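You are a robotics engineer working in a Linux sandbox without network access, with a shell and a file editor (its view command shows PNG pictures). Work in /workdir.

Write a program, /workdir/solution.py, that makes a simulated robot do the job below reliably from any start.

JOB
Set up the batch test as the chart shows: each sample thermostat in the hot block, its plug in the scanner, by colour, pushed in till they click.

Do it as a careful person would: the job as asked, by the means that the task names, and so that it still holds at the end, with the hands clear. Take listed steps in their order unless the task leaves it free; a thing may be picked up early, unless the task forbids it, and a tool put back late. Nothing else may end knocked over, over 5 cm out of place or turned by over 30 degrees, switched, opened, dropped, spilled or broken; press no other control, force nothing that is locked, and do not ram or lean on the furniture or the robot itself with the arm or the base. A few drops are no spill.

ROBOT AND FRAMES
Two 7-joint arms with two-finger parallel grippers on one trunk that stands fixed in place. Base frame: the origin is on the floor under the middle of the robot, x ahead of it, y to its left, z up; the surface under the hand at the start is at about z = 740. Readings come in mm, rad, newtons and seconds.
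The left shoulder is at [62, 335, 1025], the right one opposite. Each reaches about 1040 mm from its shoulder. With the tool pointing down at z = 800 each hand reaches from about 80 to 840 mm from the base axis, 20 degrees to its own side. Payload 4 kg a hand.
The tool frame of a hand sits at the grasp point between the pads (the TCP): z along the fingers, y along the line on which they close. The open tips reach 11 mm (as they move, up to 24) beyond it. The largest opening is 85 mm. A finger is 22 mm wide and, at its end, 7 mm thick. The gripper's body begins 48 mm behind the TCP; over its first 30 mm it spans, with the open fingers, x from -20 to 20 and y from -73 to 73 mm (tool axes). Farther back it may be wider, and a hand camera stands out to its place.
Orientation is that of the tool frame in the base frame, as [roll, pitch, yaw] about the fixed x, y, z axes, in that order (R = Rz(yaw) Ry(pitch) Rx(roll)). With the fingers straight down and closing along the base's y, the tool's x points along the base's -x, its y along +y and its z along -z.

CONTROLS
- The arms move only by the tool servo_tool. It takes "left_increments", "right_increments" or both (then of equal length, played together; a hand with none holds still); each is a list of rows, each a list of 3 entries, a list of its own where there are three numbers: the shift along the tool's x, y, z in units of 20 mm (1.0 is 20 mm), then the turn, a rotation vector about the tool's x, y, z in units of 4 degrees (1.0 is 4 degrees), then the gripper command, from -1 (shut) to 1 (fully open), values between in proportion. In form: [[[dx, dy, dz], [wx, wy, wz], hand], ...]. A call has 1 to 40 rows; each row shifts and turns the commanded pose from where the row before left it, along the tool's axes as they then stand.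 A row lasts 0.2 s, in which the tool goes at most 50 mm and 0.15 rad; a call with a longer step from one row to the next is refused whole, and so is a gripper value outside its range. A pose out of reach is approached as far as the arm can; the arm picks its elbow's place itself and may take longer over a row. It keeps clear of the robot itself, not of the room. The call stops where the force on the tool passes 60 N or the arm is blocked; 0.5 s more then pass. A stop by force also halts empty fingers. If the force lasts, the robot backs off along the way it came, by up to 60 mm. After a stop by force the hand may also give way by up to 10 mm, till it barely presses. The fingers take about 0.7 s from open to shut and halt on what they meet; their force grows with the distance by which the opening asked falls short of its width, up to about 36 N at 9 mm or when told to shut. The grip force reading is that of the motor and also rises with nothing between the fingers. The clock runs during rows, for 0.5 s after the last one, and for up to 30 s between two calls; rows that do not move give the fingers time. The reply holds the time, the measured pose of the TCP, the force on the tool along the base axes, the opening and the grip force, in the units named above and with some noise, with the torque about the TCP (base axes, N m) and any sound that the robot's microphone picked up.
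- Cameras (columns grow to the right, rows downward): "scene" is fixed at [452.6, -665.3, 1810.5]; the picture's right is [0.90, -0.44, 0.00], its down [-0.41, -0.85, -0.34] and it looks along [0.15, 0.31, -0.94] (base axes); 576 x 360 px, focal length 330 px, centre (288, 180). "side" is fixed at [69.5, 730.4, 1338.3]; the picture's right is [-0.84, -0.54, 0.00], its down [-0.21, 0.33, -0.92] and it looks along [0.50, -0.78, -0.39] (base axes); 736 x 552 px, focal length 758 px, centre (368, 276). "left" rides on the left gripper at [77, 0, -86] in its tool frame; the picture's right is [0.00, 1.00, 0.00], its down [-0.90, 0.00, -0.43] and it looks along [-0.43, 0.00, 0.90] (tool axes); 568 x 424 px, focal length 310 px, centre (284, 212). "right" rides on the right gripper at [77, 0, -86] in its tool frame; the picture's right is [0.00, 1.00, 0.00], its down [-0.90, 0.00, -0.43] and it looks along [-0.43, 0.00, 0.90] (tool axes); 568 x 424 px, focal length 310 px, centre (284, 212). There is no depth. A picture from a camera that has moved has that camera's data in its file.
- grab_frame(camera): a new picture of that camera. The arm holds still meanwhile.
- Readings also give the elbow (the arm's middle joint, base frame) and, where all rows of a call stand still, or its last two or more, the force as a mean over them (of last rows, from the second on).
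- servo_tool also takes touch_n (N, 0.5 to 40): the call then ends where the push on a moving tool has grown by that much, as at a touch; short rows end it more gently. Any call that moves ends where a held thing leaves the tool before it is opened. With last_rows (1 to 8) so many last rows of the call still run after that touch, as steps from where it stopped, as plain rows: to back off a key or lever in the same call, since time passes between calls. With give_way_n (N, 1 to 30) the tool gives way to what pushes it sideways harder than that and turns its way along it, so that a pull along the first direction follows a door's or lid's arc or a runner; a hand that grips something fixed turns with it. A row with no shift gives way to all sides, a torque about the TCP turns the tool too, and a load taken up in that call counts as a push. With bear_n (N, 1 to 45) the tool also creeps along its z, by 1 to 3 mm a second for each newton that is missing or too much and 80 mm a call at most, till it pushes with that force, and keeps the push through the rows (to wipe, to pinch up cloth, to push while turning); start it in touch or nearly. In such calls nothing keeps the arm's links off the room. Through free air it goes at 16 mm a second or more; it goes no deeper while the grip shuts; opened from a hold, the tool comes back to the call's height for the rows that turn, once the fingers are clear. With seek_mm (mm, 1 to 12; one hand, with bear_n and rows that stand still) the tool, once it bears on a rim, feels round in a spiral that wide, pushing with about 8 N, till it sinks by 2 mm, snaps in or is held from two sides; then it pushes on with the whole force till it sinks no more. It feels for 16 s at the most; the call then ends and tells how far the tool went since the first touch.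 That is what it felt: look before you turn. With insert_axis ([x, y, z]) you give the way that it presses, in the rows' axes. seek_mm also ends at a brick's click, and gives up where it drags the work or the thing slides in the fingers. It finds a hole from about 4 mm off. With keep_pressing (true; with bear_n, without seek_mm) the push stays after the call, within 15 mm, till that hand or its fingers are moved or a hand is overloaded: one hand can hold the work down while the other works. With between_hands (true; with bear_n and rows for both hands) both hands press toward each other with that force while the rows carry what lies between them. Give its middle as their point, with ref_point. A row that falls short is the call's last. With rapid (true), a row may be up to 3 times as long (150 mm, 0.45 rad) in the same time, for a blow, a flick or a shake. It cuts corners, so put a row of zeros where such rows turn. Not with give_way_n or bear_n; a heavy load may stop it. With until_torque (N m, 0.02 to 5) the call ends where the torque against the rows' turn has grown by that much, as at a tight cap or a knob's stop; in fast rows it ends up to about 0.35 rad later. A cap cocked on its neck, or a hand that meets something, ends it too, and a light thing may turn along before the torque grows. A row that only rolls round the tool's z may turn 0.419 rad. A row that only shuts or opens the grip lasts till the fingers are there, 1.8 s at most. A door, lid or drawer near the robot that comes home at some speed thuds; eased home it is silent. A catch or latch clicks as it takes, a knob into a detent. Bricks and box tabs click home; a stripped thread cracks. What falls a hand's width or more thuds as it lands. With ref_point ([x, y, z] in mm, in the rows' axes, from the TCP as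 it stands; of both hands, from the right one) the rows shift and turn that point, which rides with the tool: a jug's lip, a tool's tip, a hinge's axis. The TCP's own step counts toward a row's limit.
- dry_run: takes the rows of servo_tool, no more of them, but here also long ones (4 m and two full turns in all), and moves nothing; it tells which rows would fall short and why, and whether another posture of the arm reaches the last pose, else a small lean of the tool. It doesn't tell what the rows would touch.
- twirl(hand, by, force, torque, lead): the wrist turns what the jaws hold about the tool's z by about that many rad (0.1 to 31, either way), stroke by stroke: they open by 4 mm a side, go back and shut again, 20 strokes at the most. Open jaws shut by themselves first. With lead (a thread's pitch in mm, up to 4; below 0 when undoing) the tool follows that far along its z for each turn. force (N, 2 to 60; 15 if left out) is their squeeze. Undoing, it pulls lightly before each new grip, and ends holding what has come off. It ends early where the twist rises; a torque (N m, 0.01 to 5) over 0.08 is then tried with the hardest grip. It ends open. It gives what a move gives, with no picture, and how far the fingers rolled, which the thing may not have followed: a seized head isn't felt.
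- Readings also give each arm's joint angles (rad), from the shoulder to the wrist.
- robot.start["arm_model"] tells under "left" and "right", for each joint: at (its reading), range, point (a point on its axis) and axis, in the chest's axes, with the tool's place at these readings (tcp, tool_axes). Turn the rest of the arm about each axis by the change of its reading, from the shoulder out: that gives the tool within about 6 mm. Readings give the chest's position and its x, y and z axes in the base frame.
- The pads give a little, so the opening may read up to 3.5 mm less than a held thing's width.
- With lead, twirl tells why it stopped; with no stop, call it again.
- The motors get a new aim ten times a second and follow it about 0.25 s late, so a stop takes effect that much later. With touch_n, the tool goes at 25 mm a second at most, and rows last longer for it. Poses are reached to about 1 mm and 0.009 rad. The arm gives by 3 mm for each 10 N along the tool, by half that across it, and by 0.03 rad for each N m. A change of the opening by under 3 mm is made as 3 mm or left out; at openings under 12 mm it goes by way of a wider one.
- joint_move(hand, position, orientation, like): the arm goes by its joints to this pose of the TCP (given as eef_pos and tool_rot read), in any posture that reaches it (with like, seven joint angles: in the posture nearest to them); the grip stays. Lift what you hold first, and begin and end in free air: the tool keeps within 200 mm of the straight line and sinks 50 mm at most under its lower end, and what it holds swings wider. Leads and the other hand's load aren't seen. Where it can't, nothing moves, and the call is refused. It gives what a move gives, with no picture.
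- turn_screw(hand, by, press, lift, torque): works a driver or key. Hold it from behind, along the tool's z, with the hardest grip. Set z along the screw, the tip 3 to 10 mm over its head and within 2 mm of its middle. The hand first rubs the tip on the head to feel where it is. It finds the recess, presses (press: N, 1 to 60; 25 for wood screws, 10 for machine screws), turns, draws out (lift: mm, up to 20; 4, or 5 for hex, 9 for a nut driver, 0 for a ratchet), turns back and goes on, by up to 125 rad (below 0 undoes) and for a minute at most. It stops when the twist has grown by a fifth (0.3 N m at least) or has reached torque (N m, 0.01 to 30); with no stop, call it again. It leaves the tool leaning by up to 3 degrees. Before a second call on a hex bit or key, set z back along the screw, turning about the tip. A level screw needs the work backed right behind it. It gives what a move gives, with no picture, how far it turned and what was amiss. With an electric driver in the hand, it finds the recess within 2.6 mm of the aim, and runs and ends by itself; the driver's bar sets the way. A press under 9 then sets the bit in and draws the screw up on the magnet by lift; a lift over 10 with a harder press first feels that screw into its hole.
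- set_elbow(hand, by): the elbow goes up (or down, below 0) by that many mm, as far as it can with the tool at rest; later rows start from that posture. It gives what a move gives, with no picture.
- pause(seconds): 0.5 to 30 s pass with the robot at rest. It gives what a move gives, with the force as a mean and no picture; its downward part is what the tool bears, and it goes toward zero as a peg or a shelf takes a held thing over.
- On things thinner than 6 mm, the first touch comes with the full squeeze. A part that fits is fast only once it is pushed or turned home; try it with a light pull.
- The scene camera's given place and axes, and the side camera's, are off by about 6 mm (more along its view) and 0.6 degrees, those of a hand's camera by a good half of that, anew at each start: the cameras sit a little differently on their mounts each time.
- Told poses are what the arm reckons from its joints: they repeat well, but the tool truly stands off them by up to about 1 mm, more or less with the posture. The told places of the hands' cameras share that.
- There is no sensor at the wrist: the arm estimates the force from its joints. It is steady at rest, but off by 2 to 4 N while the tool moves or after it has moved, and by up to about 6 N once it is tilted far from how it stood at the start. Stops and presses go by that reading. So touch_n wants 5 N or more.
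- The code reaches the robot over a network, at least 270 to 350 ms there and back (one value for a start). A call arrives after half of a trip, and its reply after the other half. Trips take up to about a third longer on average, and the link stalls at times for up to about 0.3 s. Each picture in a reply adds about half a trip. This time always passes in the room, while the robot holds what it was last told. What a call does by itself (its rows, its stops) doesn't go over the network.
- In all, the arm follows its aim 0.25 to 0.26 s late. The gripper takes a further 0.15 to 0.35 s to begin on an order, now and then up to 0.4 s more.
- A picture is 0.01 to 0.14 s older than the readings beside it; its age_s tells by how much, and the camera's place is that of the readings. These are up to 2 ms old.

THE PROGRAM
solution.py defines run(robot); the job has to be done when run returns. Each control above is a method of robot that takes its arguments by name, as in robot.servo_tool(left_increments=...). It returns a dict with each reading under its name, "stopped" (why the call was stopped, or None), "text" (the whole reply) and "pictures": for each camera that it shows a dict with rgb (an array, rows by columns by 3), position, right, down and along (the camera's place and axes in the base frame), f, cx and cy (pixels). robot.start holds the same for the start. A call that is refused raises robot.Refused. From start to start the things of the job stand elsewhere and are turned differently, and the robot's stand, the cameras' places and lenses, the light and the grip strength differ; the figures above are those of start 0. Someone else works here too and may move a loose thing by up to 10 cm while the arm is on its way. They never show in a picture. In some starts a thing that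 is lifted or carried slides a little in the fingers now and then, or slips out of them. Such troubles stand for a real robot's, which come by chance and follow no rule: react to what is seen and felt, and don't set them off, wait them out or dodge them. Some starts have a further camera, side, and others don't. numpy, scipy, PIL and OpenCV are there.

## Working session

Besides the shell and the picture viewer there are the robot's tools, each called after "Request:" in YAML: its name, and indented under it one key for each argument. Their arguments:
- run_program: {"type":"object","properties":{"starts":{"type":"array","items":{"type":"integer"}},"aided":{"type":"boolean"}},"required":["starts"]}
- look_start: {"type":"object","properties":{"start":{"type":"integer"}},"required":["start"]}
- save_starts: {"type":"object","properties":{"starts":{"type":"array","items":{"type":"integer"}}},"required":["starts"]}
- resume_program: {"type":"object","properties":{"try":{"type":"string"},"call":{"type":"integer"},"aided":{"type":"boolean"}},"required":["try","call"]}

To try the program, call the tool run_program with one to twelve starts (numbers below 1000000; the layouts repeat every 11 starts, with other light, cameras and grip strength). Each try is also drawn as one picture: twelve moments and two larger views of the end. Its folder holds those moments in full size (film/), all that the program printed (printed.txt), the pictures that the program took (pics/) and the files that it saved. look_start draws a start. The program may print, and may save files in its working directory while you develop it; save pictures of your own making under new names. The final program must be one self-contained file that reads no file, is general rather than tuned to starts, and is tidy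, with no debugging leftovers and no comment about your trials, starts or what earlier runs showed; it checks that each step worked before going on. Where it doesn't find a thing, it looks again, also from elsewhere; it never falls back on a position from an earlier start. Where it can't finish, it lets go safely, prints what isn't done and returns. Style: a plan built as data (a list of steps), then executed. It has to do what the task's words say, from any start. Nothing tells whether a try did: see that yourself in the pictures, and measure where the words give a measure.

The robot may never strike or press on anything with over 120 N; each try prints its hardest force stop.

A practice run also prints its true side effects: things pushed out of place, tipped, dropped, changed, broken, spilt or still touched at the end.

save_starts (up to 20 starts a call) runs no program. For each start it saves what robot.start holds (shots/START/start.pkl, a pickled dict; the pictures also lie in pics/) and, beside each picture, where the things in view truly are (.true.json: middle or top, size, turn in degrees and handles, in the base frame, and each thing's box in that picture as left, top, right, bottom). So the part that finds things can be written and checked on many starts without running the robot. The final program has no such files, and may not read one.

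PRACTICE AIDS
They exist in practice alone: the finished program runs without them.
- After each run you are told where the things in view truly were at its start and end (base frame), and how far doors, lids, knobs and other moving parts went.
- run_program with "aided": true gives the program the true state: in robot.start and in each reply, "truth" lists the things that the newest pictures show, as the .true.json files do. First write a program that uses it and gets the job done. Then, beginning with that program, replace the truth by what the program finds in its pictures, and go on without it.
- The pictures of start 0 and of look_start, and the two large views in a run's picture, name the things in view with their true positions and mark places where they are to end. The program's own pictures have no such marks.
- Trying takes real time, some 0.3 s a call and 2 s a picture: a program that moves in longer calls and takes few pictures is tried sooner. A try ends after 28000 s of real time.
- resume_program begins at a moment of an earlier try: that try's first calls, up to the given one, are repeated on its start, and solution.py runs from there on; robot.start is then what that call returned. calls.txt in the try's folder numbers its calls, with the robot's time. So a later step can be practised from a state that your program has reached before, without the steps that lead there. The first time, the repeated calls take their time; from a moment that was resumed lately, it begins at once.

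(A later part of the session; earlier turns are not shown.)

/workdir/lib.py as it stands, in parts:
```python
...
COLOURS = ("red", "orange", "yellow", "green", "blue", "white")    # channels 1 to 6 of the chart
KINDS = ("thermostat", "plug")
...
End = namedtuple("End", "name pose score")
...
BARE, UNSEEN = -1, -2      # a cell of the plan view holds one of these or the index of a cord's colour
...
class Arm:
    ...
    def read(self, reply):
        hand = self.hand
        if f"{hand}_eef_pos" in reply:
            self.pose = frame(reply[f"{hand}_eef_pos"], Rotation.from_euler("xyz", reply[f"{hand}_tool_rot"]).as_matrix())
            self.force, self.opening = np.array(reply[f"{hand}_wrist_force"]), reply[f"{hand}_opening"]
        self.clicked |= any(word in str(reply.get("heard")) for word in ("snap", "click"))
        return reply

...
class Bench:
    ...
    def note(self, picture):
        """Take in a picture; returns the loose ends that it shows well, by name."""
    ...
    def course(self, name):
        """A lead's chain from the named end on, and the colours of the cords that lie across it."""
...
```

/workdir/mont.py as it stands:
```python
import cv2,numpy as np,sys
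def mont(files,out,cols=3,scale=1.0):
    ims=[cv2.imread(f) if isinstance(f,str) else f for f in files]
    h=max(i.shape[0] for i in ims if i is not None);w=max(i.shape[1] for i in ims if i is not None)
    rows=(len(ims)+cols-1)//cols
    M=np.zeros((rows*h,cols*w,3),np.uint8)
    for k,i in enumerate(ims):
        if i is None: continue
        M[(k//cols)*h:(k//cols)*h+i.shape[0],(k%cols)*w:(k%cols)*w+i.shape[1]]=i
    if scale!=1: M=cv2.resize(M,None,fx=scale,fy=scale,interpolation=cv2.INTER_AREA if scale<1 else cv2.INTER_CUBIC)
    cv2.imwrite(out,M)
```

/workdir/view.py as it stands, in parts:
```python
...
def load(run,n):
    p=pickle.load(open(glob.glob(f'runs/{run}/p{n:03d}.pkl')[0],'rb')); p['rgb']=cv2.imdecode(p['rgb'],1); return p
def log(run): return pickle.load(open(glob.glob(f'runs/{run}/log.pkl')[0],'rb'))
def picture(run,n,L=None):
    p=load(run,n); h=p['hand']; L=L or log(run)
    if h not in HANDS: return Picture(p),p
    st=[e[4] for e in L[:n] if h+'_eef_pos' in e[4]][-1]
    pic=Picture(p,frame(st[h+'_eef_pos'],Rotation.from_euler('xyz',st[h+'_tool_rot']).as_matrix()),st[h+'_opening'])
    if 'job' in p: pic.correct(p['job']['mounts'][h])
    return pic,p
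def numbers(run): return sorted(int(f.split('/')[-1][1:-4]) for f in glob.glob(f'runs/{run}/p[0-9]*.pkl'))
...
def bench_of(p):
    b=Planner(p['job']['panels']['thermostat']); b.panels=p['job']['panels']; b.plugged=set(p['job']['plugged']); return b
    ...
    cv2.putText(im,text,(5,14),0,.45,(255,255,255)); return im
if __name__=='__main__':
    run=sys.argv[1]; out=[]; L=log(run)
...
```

Request:
resume_program:
  try: "019_start5"
  call: 338

```text
start 5: the program ran to its end; ended at 641 s after 90 calls; force stops 0; side effects: none; picture: runs/020_start5/film.png
truly, at the start (base frame, mm): red test lead middle [539.0, -195.0, 740.0]; red sample thermostat middle [643.0, -251.0, 746.0], turned -129.0 degrees; red test plug middle [615.0, -284.0, 745.0], turned -129.0 degrees; orange test lead middle [403.0, -466.0, 742.0]; orange sample thermostat middle [560.0, -304.0, 745.0], turned -44.0 degrees; orange test plug middle [246.0, -629.0, 745.0], turned 136.0 degrees; yellow test lead middle [723.0, -300.0, 742.0]; yellow sample thermostat middle [828.0, -347.0, 745.0], turned -125.0 degrees; yellow test plug middle [801.0, -382.0, 745.0], turned -125.0 degrees; green test lead middle [229.0, -821.0, 742.0]; green sample thermostat middle [318.0, -899.0, 745.0], turned -142.0 degrees; green test plug middle [282.0, -924.0, 745.0], turned -142.0 degrees; blue test lead middle [360.0, -446.0, 742.0]; blue sample thermostat middle [507.0, -273.0, 745.0], turned -40.0 degrees; blue test plug middle [214.0, -618.0, 745.0], turned 140.0 degrees; white test lead middle [185.0, -646.0, 742.0]
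truly, at the end (base frame, mm): red test lead middle [499.0, -408.0, 759.0]; red sample thermostat middle [658.0, -361.0, 785.0], turned -135.0 degrees; red test plug middle [451.0, -564.0, 785.0], turned -135.0 degrees; orange test lead middle [462.0, -456.0, 755.0]; orange sample thermostat middle [628.0, -390.0, 785.0], turned -135.0 degrees; orange test plug middle [424.0, -591.0, 785.0], turned -135.0 degrees; yellow test lead middle [563.0, -354.0, 750.0]; yellow sample thermostat middle [598.0, -420.0, 785.0], turned -135.0 degrees; yellow test plug middle [708.0, -350.0, 745.0], turned -100.0 degrees; green test lead middle [190.0, -826.0, 742.0]; green sample thermostat middle [243.0, -912.0, 745.0], turned -161.0 degrees; green test plug middle [228.0, -950.0, 745.0], turned -156.0 degrees; blue test lead middle [383.0, -503.0, 755.0]; blue sample thermostat middle [539.0, -479.0, 785.0], turned -135.0 degrees; blue test plug middle [343.0, -671.0, 785.0], turned -135.0 degrees; white test lead middle [353.0, -552.0, 761.0]
X  moved (-19.2-12.1j) wanted (-30-30j) turned -6 score 0.9
X ('green', 'thermostat') (144.5-547.6j) -9 19 [(30, 0, 0), (30, 0, 90), (30, 0, 180), (30, 0, 270), (30, 45, 
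X  moved (-23-25.2j) wanted (-30-30j) turned -3 score 0.85
X ('green', 'plug') (119.2-617.8j) -22 8 [(45, 0, 90), (45, 0, 270), (45, 45, 90), (45, 45, 270), (45, 270, 90
X  moved (-0.6-0.2j) wanted 40j turned -1 score 0.89
X ('green', 'thermostat') (121.2-573.4j) -12 11 [(45, 0, 0), (45, 0, 90), (45, 0, 180), (45, 0, 270), (45, 45,
X  moved (-19.5-3.7j) wanted (-40+0j) turned -13 score 0.85
Not done: yellow plug, green thermostat, green plug
```

```bash
cd /workdir && grep -v picture runs/020_start5/dev.txt | cut -c1-190
```

```text
 order Step(action='restore', arguments=(), failures=0) []
 order Step(action='trial', arguments=(), failures=2) []
X ('yellow', 'plug') (28.2+152.2j) 34 0 []
X ('yellow', 'plug') (28.4+152.4j) 33 0 []
X ('green', 'plug') (139.5-559.6j) -8 32 [(0, 0, 0), (0, 0, 90), (0, 0, 180), (0, 0, 270), (0, 45, 0), (0, 45, 90)]
  touch (0, 0, 0) None [-0.7 -0.5  0.4] [0.9 2.4 3. ]
  slid None [0.6 0.4 2.1] [4.2 2.3 4.7]
  slid None [-0.2 -0.   2.4] [2.8 2.8 3. ]
X  moved (-0.3-44j) wanted (-0-50j) turned -8 score 0.92
X ('green', 'thermostat') (144.1-515.8j) -6 32 [(0, 0, 0), (0, 0, 90), (0, 0, 180), (0, 0, 270), (0, 45, 0), (0, 45, 90)]
  touch (0, 0, 0) None [-0.1  0.7  0.2] [-0.3  2.3  3.9]
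  slid None [1.5 0.6 2.4] [1.8 2.6 4. ]
  slid None [1.4 0.6 2.2] [3.1 2.4 5.9]
X  moved (0.6-31.2j) wanted (-0-40j) turned -2 score 0.85
X ('green', 'plug') (138.9-604.7j) -15 16 [(30, 0, 0), (30, 0, 90), (30, 0, 180), (30, 0, 270), (30, 45, 0), (30, 45, 90)]
  touch (30, 0, 0) None [-0.4 -0.1  0.3] [0.7 3.3 4.2]
  slid None [ 2.8 -0.5  3.9] [3.6 1.7 3.2]
  slid None [-0.2  0.4 -1.2] [ 2.2  1.5 -1.1]
X  moved (-19.2-12.1j) wanted (-30-30j) turned -6 score 0.9
X ('green', 'thermostat') (144.5-547.6j) -9 19 [(30, 0, 0), (30, 0, 90), (30, 0, 180), (30, 0, 270), (30, 45, 0), (30, 45, 90)]
  touch (30, 0, 0) None [-0.3 -0.3  0.4] [1.4 2.8 3.2]
  slid None [ 1.2 -0.2  3.9] [4.1 0.  2.9]
  slid None [ 0.8 -0.6  3.8] [1.7 0.2 2.6]
X  moved (-23-25.2j) wanted (-30-30j) turned -3 score 0.85
X ('green', 'plug') (119.2-617.8j) -22 8 [(45, 0, 90), (45, 0, 270), (45, 45, 90), (45, 45, 270), (45, 270, 90), (45, 270, 270)]
  touch (45, 0, 90) None [ 0.2  0.  -1.3] [ 2.3  0.6 -1.9]
  slid None [ 0.2  0.1 -0.4] [ 1.1  0.8 -2. ]
  slid None [ 0.3  0.3 -0.3] [ 1.4  1.4 -2.5]
X  moved (-0.6-0.2j) wanted 40j turned -1 score 0.89
X ('green', 'thermostat') (121.2-573.4j) -12 11 [(45, 0, 0), (45, 0, 90), (45, 0, 180), (45, 0, 270), (45, 45, 0), (45, 45, 90)]
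  touch (45, 0, 0) None [-0.2  0.6  0.4] [1.9 2.4 2. ]
  slid None [ 0.7 -0.8  1.2] [ 3.2 -0.8  2.2]
  slid None [ 0.1 -0.1 -0.6] [ 1.6 -0.3 -1.8]
X  moved (-19.5-3.7j) wanted (-40+0j) turned -13 score 0.85
Not done: yellow plug, green thermostat, green plug
```

```bash
cd /workdir && grep -n "" runs/019_start7/dev.txt | sed -n '/\.205 /,/\.300 /p' | grep -v "push\|marks" | cut -c1-330 | head -50; python - <<'EOF'
from view import *
L=log('019_start7')
for n,name,names,k,r in L[238:282]:
    if name=='servo_tool' or name=='joint_move':
        print(n,'/'.join(names[-3:]),len(k.get('left_increments',[])),r.get('left_eef_pos'),r.get('left_tool_rot'),r.get('left_joint angles'),r.get('stopped') and r['stopped'][:50])
EOF
```

```text
114:   .205 dry_run line_up left hand would fall short: row 5, 6, 7 (row 5: joint 7 at its end (1 is at the shoulder); short by 254.0 mm and 0.349 rad; another posture of the arm reaches the last pose)
115:   .206 joint_move left plug_in/line_up/swing_to 336.1 [597.2, 243.2, 855.8] 85.1 [0.642, 0.616, 0.494, 1.871, -0.073, 0.351, -0.564] None None
116:   .214 picture left plug_in/perform/take_home/carry None
117:  in hand -0.75 0.52 12.9 [-0.6  1.7 -0.5]
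123:   .222 servo_tool left plug_in/perform/take_home/insert/press/move 364.1 [701.9, -156.0, 811.4] 12.9 [-17.1, 5.4, 2.5] None snap
126:   .229 picture left plug_in/depth/depths/picture_of None
128: depths plug {'yellow': (0.0, 0.5)}
129: order Step(action='connect', arguments=('red',), failures=0) [('r', -2.06), ('g', -0.1), ('w', 0.0)]
130: order Step(action='plug_in', arguments=(('red', 'thermostat'),), failures=0) []
131:  ('red', 'thermostat') plan left take_home (-48+200j) heading 14 tilt 20 opening 32 cost 0.0 route 0.00 [-54.+192.j -70.+167.j -70.+105.j] z 62
132:   .232 picture left plug_in/line_up/confirm/picture_from None
133:  ('red', 'thermostat') plan left take_home (-70+154j) heading 95 tilt 15 opening 32 cost 2.5 route 0.27 [-70.+105.j -50.+105.j] z 62
134:   .235 picture left plug_in/line_up/confirm/picture_from None
135:   .245 picture left plug_in/perform/take_home/carry None
136:  in hand -0.5 0.48 18.2 [-0.8  1.9  1.8]
141:   .252 servo_tool left plug_in/perform/take_home/insert/press/move 414.2 [703.4, 209.5, 810.9] 18.2 [-12.6, 1.6, 4.5] None snap
144:   .259 picture left plug_in/depth/depths/picture_of None
146: depths thermostat {'red': (-0.75, 0.52)}
147: order Step(action='plug_in', arguments=(('red', 'plug'),), failures=0) []
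148:   .262 picture left plug_in/line_up/search/look_at None
149:  ('red', 'plug') plan left take_home (-94+22j) heading 86 tilt 20 opening 27 cost 6.0 route 0.00 [-100.  +4.j -120. -50.j -120.-185.j] z 62
150:   .265 picture left plug_in/line_up/confirm/picture_from None
151:  ('red', 'plug') plan left take_home (-94+23j) heading 86 tilt 20 opening 27 cost 8.2 route 0.00 [-100.  +5.j -120. -50.j -120.-185.j] z 62
152:   .268 picture left plug_in/line_up/confirm/picture_from None
153:   .277 servo_tool left plug_in/perform/take_home/put_down/move 454.7 [596.2, -28.7, 791.2] 13.2 [5.3, 13.3, 1.0] stopped in row 9 (left hand): the arm was blocked; the commanded pose is now the measured one None
154:   .283 picture left plug_in/perform/take_home/look_at None
155:plug_in red plug: carrying it: the hand fell short
156: order Step(action='plug_in', arguments=(('red', 'plug'),), failures=1) []
157:  ('red', 'plug') plan left take_home (-108-120j) heading 32 tilt 20 opening 27 cost 1.5 route 0.00 [-70.-185.j -50.-185.j] z 62
158:   .286 picture left plug_in/line_up/confirm/picture_from None
159:   .301 picture left plug_in/perform/take_home/look_at None
160:plug_in red plug: carrying it: the hand fell short
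161: order Step(action='plug_in', arguments=(('red', 'plug'),), failures=2) []
162:  ('red', 'plug') plan left shift (-107-120j) heading -50 tilt 12 opening 50 cost 2.5 route 1.21 [-155.-46.j] z 26
163:   .304 picture left plug_in/line_up/confirm/picture_from None
164:  relaid None 33.3 [0.2 0.5 0.2]
165:   .317 picture left plug_in/perform/shift/relay None
166:  ('red', 'plug') plan left take_home (-151-48j) heading 82 tilt 20 opening 27 cost 0.0 route 0.00 [-70.-185.j -50.-185.j] z 62
167:   .320 picture left plug_in/line_up/confirm/picture_from None
168:   .329 picture left plug_in/perform/take_home/carry None
169:  in hand 0.0 0.48 13.2 [0.2 1.3 1.4]
175:   .337 servo_tool left plug_in/perform/take_home/insert/press/move 550.4 [701.6, -80.6, 808.0] 12.9 [-17.3, 2.4, 2.9] None snap
178:   .344 picture left plug_in/depth/depths/picture_of None
180: depths plug {'red': (0.5, 0.5)}
181: order Step(action='connect', arguments=('green',), failures=0) [('g', -0.1), ('w', 0.0)]
182: order Step(action='plug_in', arguments=(('green', 'plug'),), failures=0) []
183:  ('green', 'plug') plan right take_home (145-524j) heading -28 tilt 20 opening 27 cost 0.0 route 0.67 [  79.-529.j -120.-544.j -120.-299.j] z 130
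184:   .349 picture right plug_in/line_up/confirm/picture_from None
185:   .358 picture right plug_in/perform/take_home/carry None
186:  in hand 0.0 0.43 13.2 [-0.9  1.4 -1. ]
239 shut_on/come_down/move 5 [657.6, 238.7, 786.4] [3.14, -0.258, 1.658] [0.602, 1.112, 0.782, 1.114, -0.469, 1.183, -1.614] None
240 shut_on/come_down/move 5 [656.0, 241.4, 770.0] [-3.137, -0.264, 1.658] [0.597, 1.134, 0.773, 1.121, -0.475, 1.162, -1.614] None
241 shut_on/come_down/move 1 [656.3, 238.7, 770.4] [3.14, -0.258, 1.65] [0.602, 1.129, 0.771, 1.129, -0.476, 1.148, -1.607] None
242 shut_on/set_opening/move 1 [656.5, 239.0, 770.5] [3.14, -0.258, 1.651] [0.6, 1.129, 0.771, 1.129, -0.476, 1.148, -1.607] None
243 take_home/carry/move 3 [656.7, 237.9, 827.6] [3.14, -0.258, 1.651] [0.604, 1.052, 0.792, 1.094, -0.438, 1.25, -1.611] None
244 take_home/carry/move 18 [653.9, 210.2, 826.7] [3.138, -0.257, -0.002] [0.344, 0.761, 0.202, 1.525, -0.155, 0.618, -0.096] None
246 take_home/insert/move 4 [685.7, 209.9, 810.5] [3.138, -0.258, -0.002] [0.319, 0.843, 0.195, 1.408, -0.161, 0.651, -0.089] None
247 take_home/insert/move 2 [690.5, 210.4, 810.6] [3.138, -0.259, -0.011] [0.312, 0.85, 0.19, 1.389, -0.159, 0.661, -0.08] None
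248 take_home/insert/move 3 [694.8, 209.6, 811.1] [3.138, -0.253, -0.01] [0.328, 0.862, 0.225, 1.363, -0.199, 0.686, -0.052] None
249 insert/press/move 2 [697.5, 209.6, 811.2] [3.138, -0.253, -0.012] [0.326, 0.867, 0.225, 1.351, -0.199, 0.693, -0.051] None
250 insert/press/move 2 [698.3, 209.4, 811.1] [3.14, -0.25, -0.011] [0.326, 0.873, 0.225, 1.34, -0.199, 0.703, -0.054] None
251 insert/press/move 2 [699.7, 209.5, 811.3] [3.14, -0.244, -0.01] [0.325, 0.878, 0.227, 1.328, -0.197, 0.716, -0.054] None
252 insert/press/move 2 [703.4, 209.5, 810.9] [3.14, -0.244, -0.01] [0.323, 0.885, 0.227, 1.312, -0.197, 0.724, -0.054] None
253 insert/press/move 2 [704.3, 209.3, 810.7] [-3.138, -0.241, -0.012] [0.326, 0.888, 0.23, 1.302, -0.195, 0.733, -0.059] None
254 insert/press/move 2 [704.3, 209.3, 810.7] [-3.138, -0.241, -0.01] [0.326, 0.888, 0.232, 1.302, -0.194, 0.735, -0.061] None
255 let_go/set_opening/move 1 [704.8, 208.8, 810.2] [-3.138, -0.241, -0.01] [0.328, 0.89, 0.232, 1.3, -0.194, 0.735, -0.061] None
256 take_home/let_go/move 6 [700.9, 209.1, 885.8] [-3.136, -0.241, -0.01] [0.335, 0.787, 0.248, 1.244, -0.168, 0.894, -0.079] None
258 travel/fly/move 3 [644.4, 209.3, 864.1] [-3.138, -0.525, -0.005] [0.471, 0.618, 0.293, 1.831, -0.15, 0.206, -0.129] None
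261 travel/fly/move 9 [596.5, 3.0, 882.2] [-3.138, -0.354, -0.002] [0.92, 0.744, 0.475, 1.442, -0.173, 0.721, -0.492] None
264 travel/fly/move 15 [630.4, 106.0, 853.2] [-3.141, -0.344, 1.503] [0.833, 1.107, 0.871, 0.927, -0.424, 1.419, -1.721] None
267 travel/fly/move 1 [629.9, 106.2, 852.7] [3.14, -0.351, 1.498] [0.838, 1.107, 0.873, 0.934, -0.419, 1.414, -1.719] None
271 shut_on/set_opening/move 1 [630.0, 106.1, 852.6] [3.14, -0.349, 1.498] [0.838, 1.107, 0.873, 0.932, -0.419, 1.414, -1.719] None
272 shut_on/come_down/move 5 [629.3, 106.8, 782.4] [-3.141, -0.351, 1.497] [0.84, 1.19, 0.836, 0.99, -0.447, 1.286, -1.735] None
273 shut_on/come_down/move 4 [630.3, 105.7, 768.1] [3.141, -0.351, 1.506] [0.834, 1.213, 0.829, 0.983, -0.456, 1.276, -1.747] None
274 shut_on/set_opening/move 1 [631.0, 105.2, 770.3] [3.138, -0.349, 1.507] [0.836, 1.211, 0.831, 0.981, -0.456, 1.276, -1.747] None
275 take_home/carry/move 3 [629.4, 104.9, 826.8] [3.138, -0.349, 1.507] [0.838, 1.133, 0.846, 0.956, -0.419, 1.365, -1.74] None
276 take_home/carry/move 23 [660.3, -46.8, 820.4] [-3.097, -0.346, 0.03] [0.871, 1.025, 0.478, 1.054, -0.197, 0.878, -0.59] None
277 take_home/put_down/move 9 [596.2, -28.7, 791.2] [-3.13, -0.37, 0.064] [0.976, 0.93, 0.483, 1.417, -0.202, 0.599, -0.637] stopped in row 9 (left hand): the arm was blocked;
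278 take_home/put_down/move 4 [596.5, -28.2, 776.9] [-3.129, -0.372, 0.067] [0.974, 0.955, 0.478, 1.422, -0.209, 0.571, -0.639] None
279 let_go/set_opening/move 1 [598.9, -23.4, 777.4] [-3.121, -0.379, 0.063] [0.974, 0.953, 0.485, 1.428, -0.202, 0.567, -0.639] None
280 take_home/let_go/move 6 [585.6, -39.0, 850.8] [3.14, -0.365, 0.054] [1.0, 0.833, 0.496, 1.393, -0.175, 0.71, -0.639] None
282 travel/fly/move 2 [547.1, -45.2, 912.4] [3.138, -0.347, 0.0] [1.059, 0.696, 0.503, 1.426, -0.131, 0.812, -0.627] None
```

```bash
cd /workdir && python view.py 019_start7 232 235 259 262 268 283 301 317 344
```

```text
(no output)
```

View /workdir/v/a.png

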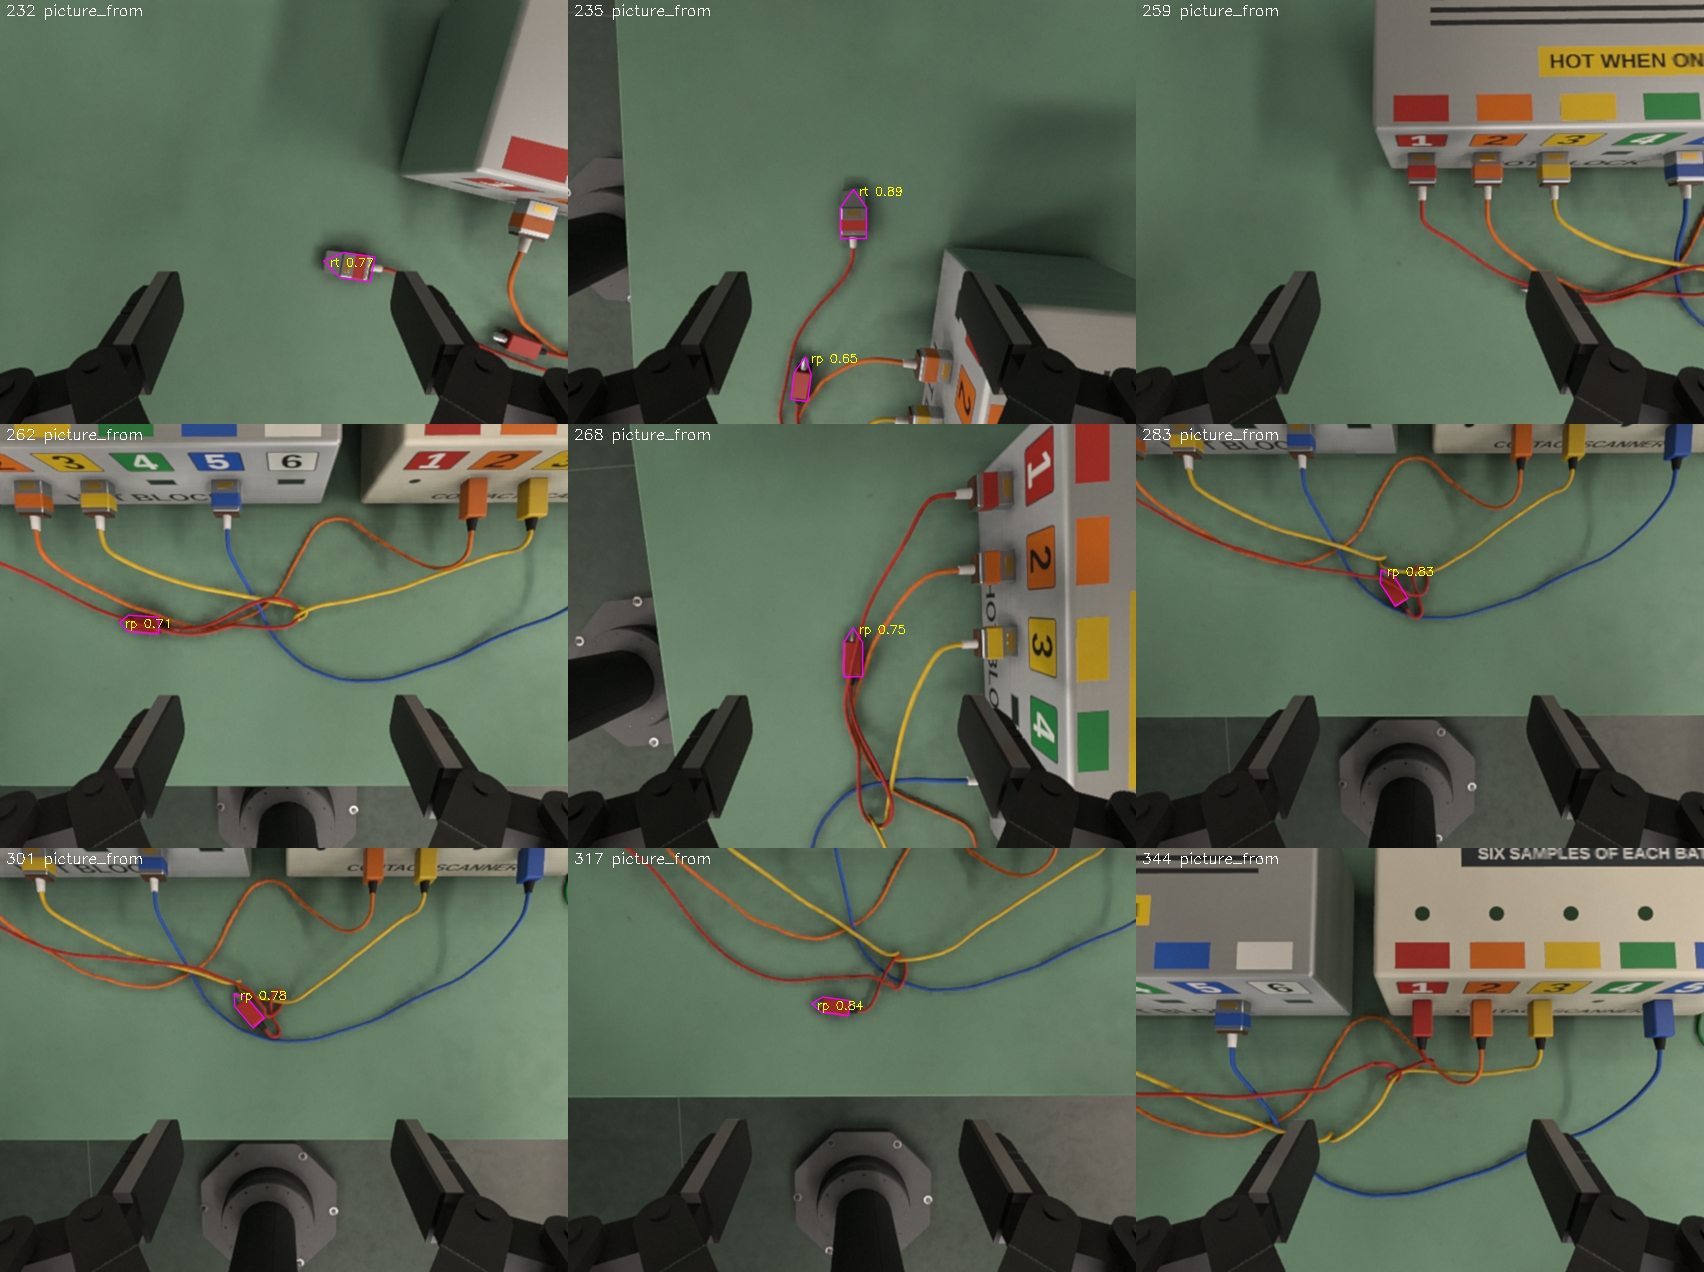

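```bash
cd /workdir && grep "plan \|order.*connect\|picture" runs/019_start7/dev.txt | sed -n '9,62p' | cut -c1-170 | grep -v "carry\|depths"
```

```text
   .25 picture right find_boxes/calibrate/picture None
   .28 picture right survey/look_at/picture_of/picture_from None
   .31 picture right survey/look_at/picture_of/picture_from None
   .34 picture right survey/look_at/picture_of/picture_from None
   .37 picture right survey/look_at/picture_of/picture_from None
   .42 picture left survey/look_at/picture_of/picture_from None
   .45 picture left survey/look_at/picture_of/picture_from None
   .48 picture left survey/look_at/picture_of/picture_from None
   .51 picture left survey/look_at/picture_of/picture_from None
   .54 picture left survey/look_at/picture_of/picture_from None
   .57 picture left survey/look_at/picture_of/picture_from None
   .60 picture left survey/look_at/picture_of/picture_from None
 order Step(action='connect', arguments=('orange',), failures=0) [('r', 8.38), ('o', -8.0), ('y', -2.54), ('g', 0.11), ('b', -7.78), ('w', 0.54)]
  ('orange', 'plug') plan right take_home (-117-390j) heading -90 tilt 20 opening 27 cost 0.0 route 0.00 [-118.-375.j -120.-332.j -120.-223.j] z 62
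   .65 picture right plug_in/line_up/confirm/picture_from None
  ('orange', 'thermostat') plan right take_home (-114+74j) heading 89 tilt 25 opening 32 cost 1.0 route 0.00 [-70.+63.j -50.+63.j] z 62
   .91 joint_move right plug_in/line_up/confirm/picture_from/travel/fly/swing_to 152.9 [610.8, 155.8, 890.1] 84.8 [0.447, 1.012, -0.351, 0.86, -0.065, 1.033, 0.977] None 
   .93 picture right plug_in/line_up/confirm/picture_from None
 order Step(action='connect', arguments=('blue',), failures=0) [('r', 4.1), ('y', -0.61), ('g', -0.19), ('b', -8.0), ('w', 0.0)]
  ('blue', 'thermostat') plan right take_home (-169+56j) heading 87 tilt 20 opening 32 cost 0.0 route 0.00 [-70.-63.j -50.-63.j] z 62
   .120 picture right plug_in/line_up/confirm/picture_from None
  ('blue', 'plug') plan right take_home (-201-407j) heading -96 tilt 20 opening 27 cost 0.0 route 0.00 [-69.-337.j -49.-337.j] z 62
   .146 picture right plug_in/line_up/confirm/picture_from None
 order Step(action='connect', arguments=('yellow',), failures=0) [('r', 4.31), ('y', -0.61), ('g', -0.12), ('w', 0.0)]
  ('yellow', 'thermostat') plan left take_home (-113+188j) heading 9 tilt 20 opening 32 cost 0.0 route 0.00 [-114.+174.j -120.+130.j -120. +21.j] z 62
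   .174 picture left plug_in/line_up/confirm/picture_from None
  ('yellow', 'plug') plan left take_home (-107+143j) heading 6 tilt 25 opening 27 cost 1.2 route 0.00 [-110.+108.j -120.  +2.j -120.-261.j] z 62
   .201 picture left plug_in/line_up/confirm/picture_from None
  ('yellow', 'plug') plan left take_home (-106+146j) heading 21 tilt 25 opening 27 cost 2.5 route 0.00 [-110.+110.j -120.  +3.j -120.-261.j] z 62
   .204 picture left plug_in/line_up/confirm/picture_from None
 order Step(action='connect', arguments=('red',), failures=0) [('r', -2.06), ('g', -0.1), ('w', 0.0)]
  ('red', 'thermostat') plan left take_home (-48+200j) heading 14 tilt 20 opening 32 cost 0.0 route 0.00 [-54.+192.j -70.+167.j -70.+105.j] z 62
   .232 picture left plug_in/line_up/confirm/picture_from None
  ('red', 'thermostat') plan left take_home (-70+154j) heading 95 tilt 15 opening 32 cost 2.5 route 0.27 [-70.+105.j -50.+105.j] z 62
   .235 picture left plug_in/line_up/confirm/picture_from None
   .262 picture left plug_in/line_up/search/look_at None
  ('red', 'plug') plan left take_home (-94+22j) heading 86 tilt 20 opening 27 cost 6.0 route 0.00 [-100.  +4.j -120. -50.j -120.-185.j] z 62
   .265 picture left plug_in/line_up/confirm/picture_from None
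  ('red', 'plug') plan left take_home (-94+23j) heading 86 tilt 20 opening 27 cost 8.2 route 0.00 [-100.  +5.j -120. -50.j -120.-185.j] z 62
   .268 picture left plug_in/line_up/confirm/picture_from None
```

```bash
cd /workdir && python view.py 019_start7 54 57 174 201 204 229
```

```text
(no output)
```

View /workdir/v/a.png

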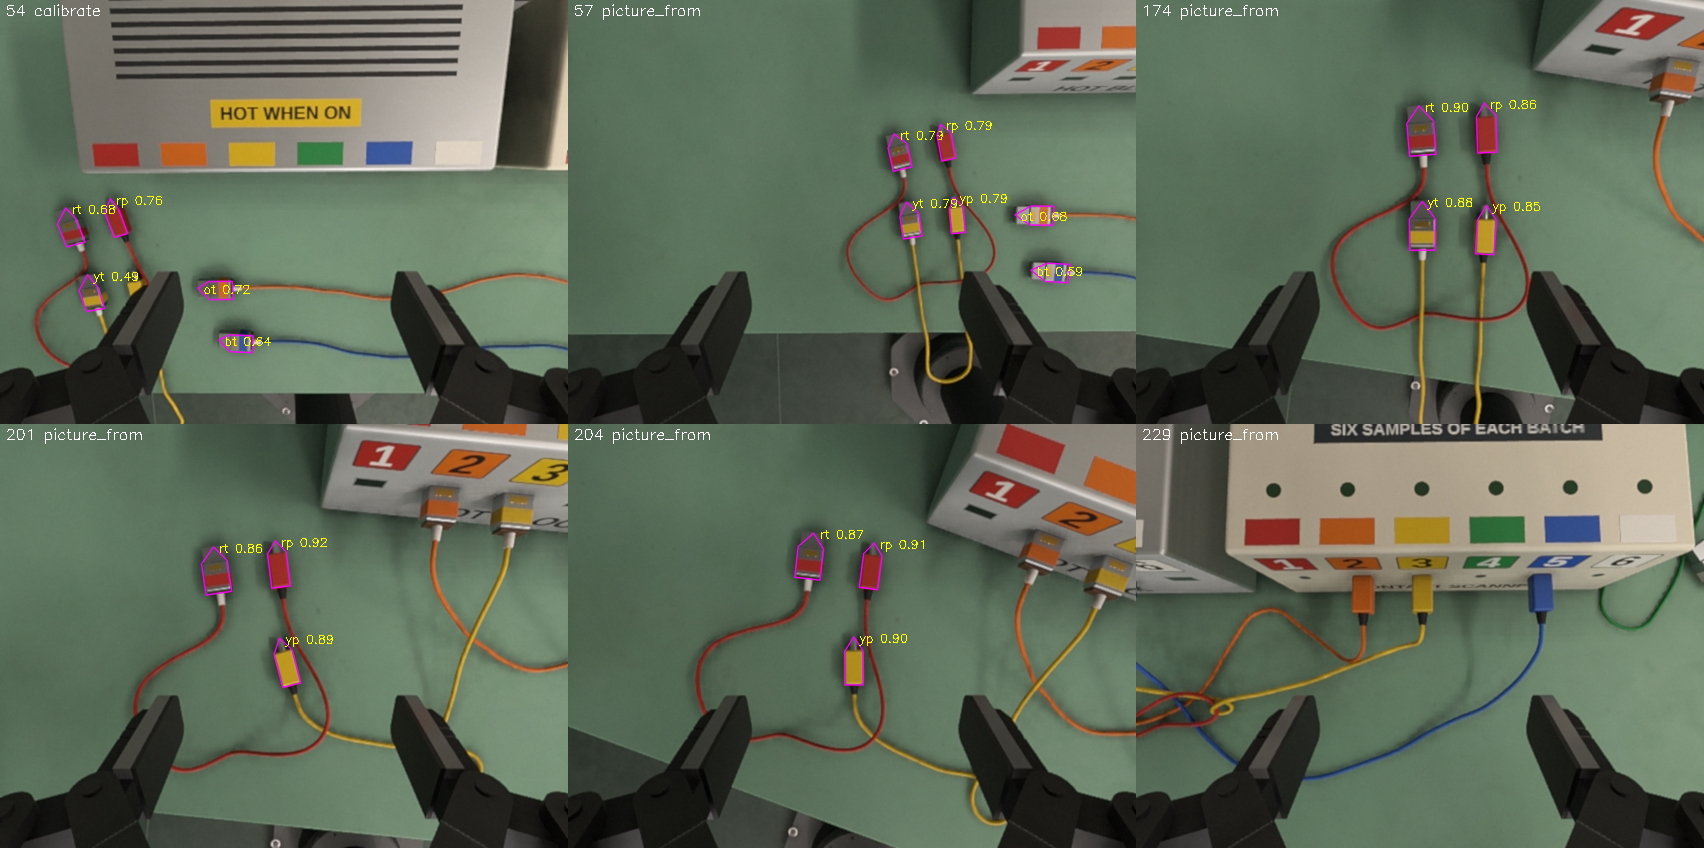

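```bash
cd /workdir && python - <<'EOF'
from view import *
L=log('019_start7')
for n,name,names,k,r in L[272:302]:
    if name=='servo_tool':
        print(n,'/'.join(names[-3:]),len(k.get('left_increments',[])),r.get('time'),r.get('left_eef_pos'),r.get('left_wrist_force'),r.get('left_opening'),r.get('stopped') and r['stopped'][:50])
# force at the end of all carries
for run in glob.glob('runs/019_start*'):
    out=[]
    for n,name,names,k,r in log(run[5:]):
        if name=='servo_tool' and names[-2]=='carry':
            h='left' if 'left_increments' in k else 'right'; out.append(round(float(np.linalg.norm(r[h+'_wrist_force']))))
    print(run,out[1::2] if len(out)==24 else out)
EOF
cat runs/019_start7/printed.txt | tail -3
```

```text
273 shut_on/come_down/move 4 442.7 [630.3, 105.7, 768.1] [0.5, -1.4, 1.6] 26.7 None
274 shut_on/set_opening/move 1 444.2 [631.0, 105.2, 770.3] [1.4, 0.7, 3.1] 13.9 None
275 take_home/carry/move 3 445.9 [629.4, 104.9, 826.8] [-0.7, -0.6, 1.2] 13.9 None
276 take_home/carry/move 23 451.4 [660.3, -46.8, 820.4] [1.1, 33.0, -1.2] 13.2 None
277 take_home/put_down/move 9 454.7 [596.2, -28.7, 791.2] [5.3, 13.3, 1.0] 13.2 stopped in row 9 (left hand): the arm was blocked;
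278 take_home/put_down/move 4 456.4 [596.5, -28.2, 776.9] [5.2, 15.7, 2.5] 13.2 None
279 let_go/set_opening/move 1 459.3 [598.9, -23.4, 777.4] [0.3, 0.0, 0.0] 26.7 None
280 take_home/let_go/move 6 461.5 [585.6, -39.0, 850.8] [-0.2, 1.3, -0.6] 26.7 None
282 travel/fly/move 2 463.7 [547.1, -45.2, 912.4] [0.0, 1.2, -0.2] 85.1 None
285 travel/fly/move 5 467.0 [598.6, -26.5, 855.1] [0.2, -0.7, 0.8] 85.1 None
289 shut_on/set_opening/move 1 470.8 [598.1, -26.7, 855.0] [0.1, 0.3, 0.9] 27.7 None
290 shut_on/come_down/move 5 472.7 [598.3, -26.2, 786.4] [-0.4, 0.1, 1.6] 27.7 None
291 shut_on/come_down/move 4 474.4 [598.6, -27.1, 770.7] [-0.3, 0.3, 1.4] 27.7 None
292 shut_on/set_opening/move 1 476.0 [598.5, -27.1, 770.9] [-0.1, 0.1, 1.4] 12.9 None
293 take_home/carry/move 3 477.6 [598.0, -27.5, 826.8] [1.2, 0.4, 0.7] 12.9 None
294 take_home/carry/move 8 480.1 [659.6, -56.7, 822.3] [0.7, 24.0, -1.1] 13.2 None
295 take_home/put_down/move 9 482.8 [590.7, -47.6, 790.9] [10.6, 30.4, 2.2] 13.2 None
296 take_home/put_down/move 4 484.5 [591.8, -47.5, 777.6] [11.9, 32.0, 4.7] 13.2 None
297 let_go/set_opening/move 1 486.1 [576.7, -78.4, 778.1] [0.8, 1.4, -0.8] 26.7 None
298 take_home/let_go/move 6 488.3 [571.7, -75.7, 851.8] [0.5, 2.3, -1.3] 26.7 None
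300 travel/fly/move 2 490.6 [546.2, -54.3, 912.0] [1.6, 0.4, -0.2] 85.1 None
runs/019_start5 [2, 1, 1, 2, 2, 2, 1, 2, 2, 3, 1, 1, 2, 1, 2, 2, 2, 2, 3, 1, 3, 2, 1]
runs/019_start9 [2, 3, 1, 3, 2, 3, 2, 3, 3, 3, 2, 3]
runs/019_start2 [2, 2, 3, 2, 0, 1, 1, 2, 1, 2, 2, 3]
runs/019_start8 [1, 3, 2, 3, 2, 2, 1, 2, 3, 2, 1, 2, 3, 1, 2, 1, 2, 3, 1, 3, 3, 2, 1, 1, 2]
runs/019_start6 [1, 2, 1, 2, 2, 1, 1, 0, 2, 2, 1, 1, 2, 1, 4, 2, 1, 1, 1, 2, 3, 1, 1, 2, 1]
runs/019_start1 [1, 1, 3, 2, 2, 2, 2, 1, 2, 2, 2, 2]
runs/019_start0 [3, 2, 2, 1, 2, 3, 2, 1, 0, 1, 2, 1]
runs/019_start7 [2, 1, 3, 1, 2, 1, 1, 2, 2, 2, 2, 2, 2, 3, 2, 33, 1, 24, 2, 2, 2, 2, 2, 2, 1, 2, 2, 1, 2]
runs/019_start10 [1, 3, 1, 1, 2, 3, 1, 2, 1, 2, 2, 3]
runs/019_start4 [1, 2, 2, 2, 2, 1, 1, 3, 2, 4, 3, 2]
runs/019_start3 [1, 1, 2, 2, 4, 0, 1, 2, 1, 2, 2, 3, 1, 2, 3, 2, 2, 2, 2, 1, 2, 1, 2]
plug_in red plug: carrying it: the hand fell short
plug_in red plug: carrying it: the hand fell short
All twelve ends are plugged in. 
```

```bash
cd /workdir && cat > t17.py <<'EOF'
"""crossings seen at the last look before each grasp"""
from view import *
import re
from multiprocessing import Pool
def one(run):
    L=log(run); b=None; out=[]
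    text=open(f'runs/{run}/dev.txt').read().split('\n'); who={}; last=None
    for line in text:
        m=re.match(r"\s+\('(\w+)', '(\w+)'\) plan",line)
        if m: last=m.groups()
        m=re.match(r"\s+\.(\d+) picture .*confirm",line)
        if m: who[int(m.group(1))]=last
    for n in numbers(run):
        pic,p=picture(run,n,L)
        if 'job' not in p or 'calibrate' in p['names'] or 'carry' in p['names']: continue
        if b is None: b=bench_of(p)
        new=set(p['job']['plugged'])-b.plugged
        for name in new: b.cells[b.cells==COLOURS.index(name[0])]=UNSEEN
        b.panels=p['job']['panels']; b.plugged=set(p['job']['plugged']); b.ends={k:End(*v) for k,v in p['job']['ends'].items()}
        b.note(pic)
        if n in who and who[n] in b.ends:
            ch,ac=b.course(who[n]); loose={c for c in ac if not all((c,k) in b.plugged for k in KINDS)}
            if ac: out.append((n,who[n][0][0]+who[n][1][0],sorted(loose),sorted(set(ac)-loose)))
    return run,out
if __name__=='__main__':
    for run,out in Pool(4).map(one,[f'019_start{i}' for i in range(11)]): print(run,out)
EOF
nproc; time python t17.py
```

```text
2
019_start0 [(202, 'wp', [], ['blue']), (205, 'wp', [], ['blue']), (263, 'gp', [], ['blue', 'white']), (266, 'gp', [], ['blue']), (282, 'gp', [], ['blue']), (407, 'yp', [], ['orange', 'red'])]
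019_start1 [(268, 'yp', ['red'], []), (271, 'yp', ['red'], []), (326, 'rt', [], ['blue', 'orange', 'yellow']), (329, 'rt', [], ['blue', 'orange', 'yellow']), (434, 'gt', [], ['white']), (437, 'gt', [], ['white'])]
019_start2 [(155, 'bp', [], ['orange']), (264, 'yp', [], ['orange', 'red'])]
019_start3 [(96, 'op', [], ['blue']), (122, 'ot', [], ['blue']), (300, 'yt', ['red'], ['orange']), (304, 'yt', ['red'], []), (320, 'yt', ['red'], []), (349, 'yp', ['red'], ['blue', 'green', 'orange']), (376, 'rp', [], ['blue', 'orange', 'yellow']), (379, 'rt', [], ['blue', 'green', 'orange', 'yellow'])]
019_start4 [(110, 'bt', ['orange'], []), (126, 'bt', ['orange'], []), (174, 'op', [], ['blue']), (202, 'ot', [], ['blue']), (205, 'ot', [], ['blue']), (281, 'gt', ['white'], []), (382, 'yt', ['red'], ['orange']), (410, 'yp', ['red'], ['orange']), (413, 'yp', ['red'], ['orange'])]
019_start5 [(125, 'bp', [], ['orange']), (312, 'yp', [], ['orange', 'red', 'white']), (315, 'yp', [], ['red']), (320, 'yp', [], ['orange']), (368, 'gt', [], ['white']), (371, 'gt', [], ['white'])]
019_start6 []
019_start7 [(174, 'yt', ['red'], []), (201, 'yp', ['red'], []), (204, 'yp', ['red'], []), (235, 'rt', [], ['orange', 'yellow']), (265, 'rp', [], ['orange', 'yellow']), (268, 'rp', [], ['orange', 'yellow']), (304, 'rp', [], ['orange', 'yellow']), (320, 'rp', [], ['blue', 'orange', 'yellow'])]
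019_start8 [(43, 'op', ['blue'], []), (69, 'ot', ['blue'], []), (101, 'bt', ['red'], ['orange']), (129, 'bp', [], ['orange']), (145, 'bp', [], ['orange']), (342, 'gt', [], ['white']), (345, 'gt', [], ['white']), (445, 'yp', [], ['blue', 'green', 'orange', 'red']), (448, 'yp', [], ['blue', 'green', 'orange', 'red'])]
019_start9 [(288, 'wt', ['green'], []), (316, 'wp', [], ['blue', 'orange']), (319, 'wp', [], ['blue', 'orange']), (375, 'gt', [], ['white']), (378, 'gt', [], ['white'])]
019_start10 []
real	1m29.745s
user	2m45.658s
sys	0m7.777s
```

```bash
cd /workdir && python - <<'EOF'
from view import *
out=[]
for run,n in (('019_start1',268),('019_start4',110),('019_start4',281),('019_start4',382),('019_start4',410),('019_start8',43),('019_start8',101),('019_start9',288),('019_start3',300)):
    p=load(run,n); im=p['rgb'][...,::-1].copy(); cv2.putText(im,'%s %d'%(run,n),(5,15),0,.5,(255,255,255)); out.append(im)
mont(out,'v/a.png',3)
EOF
```

```text
(no output)
```

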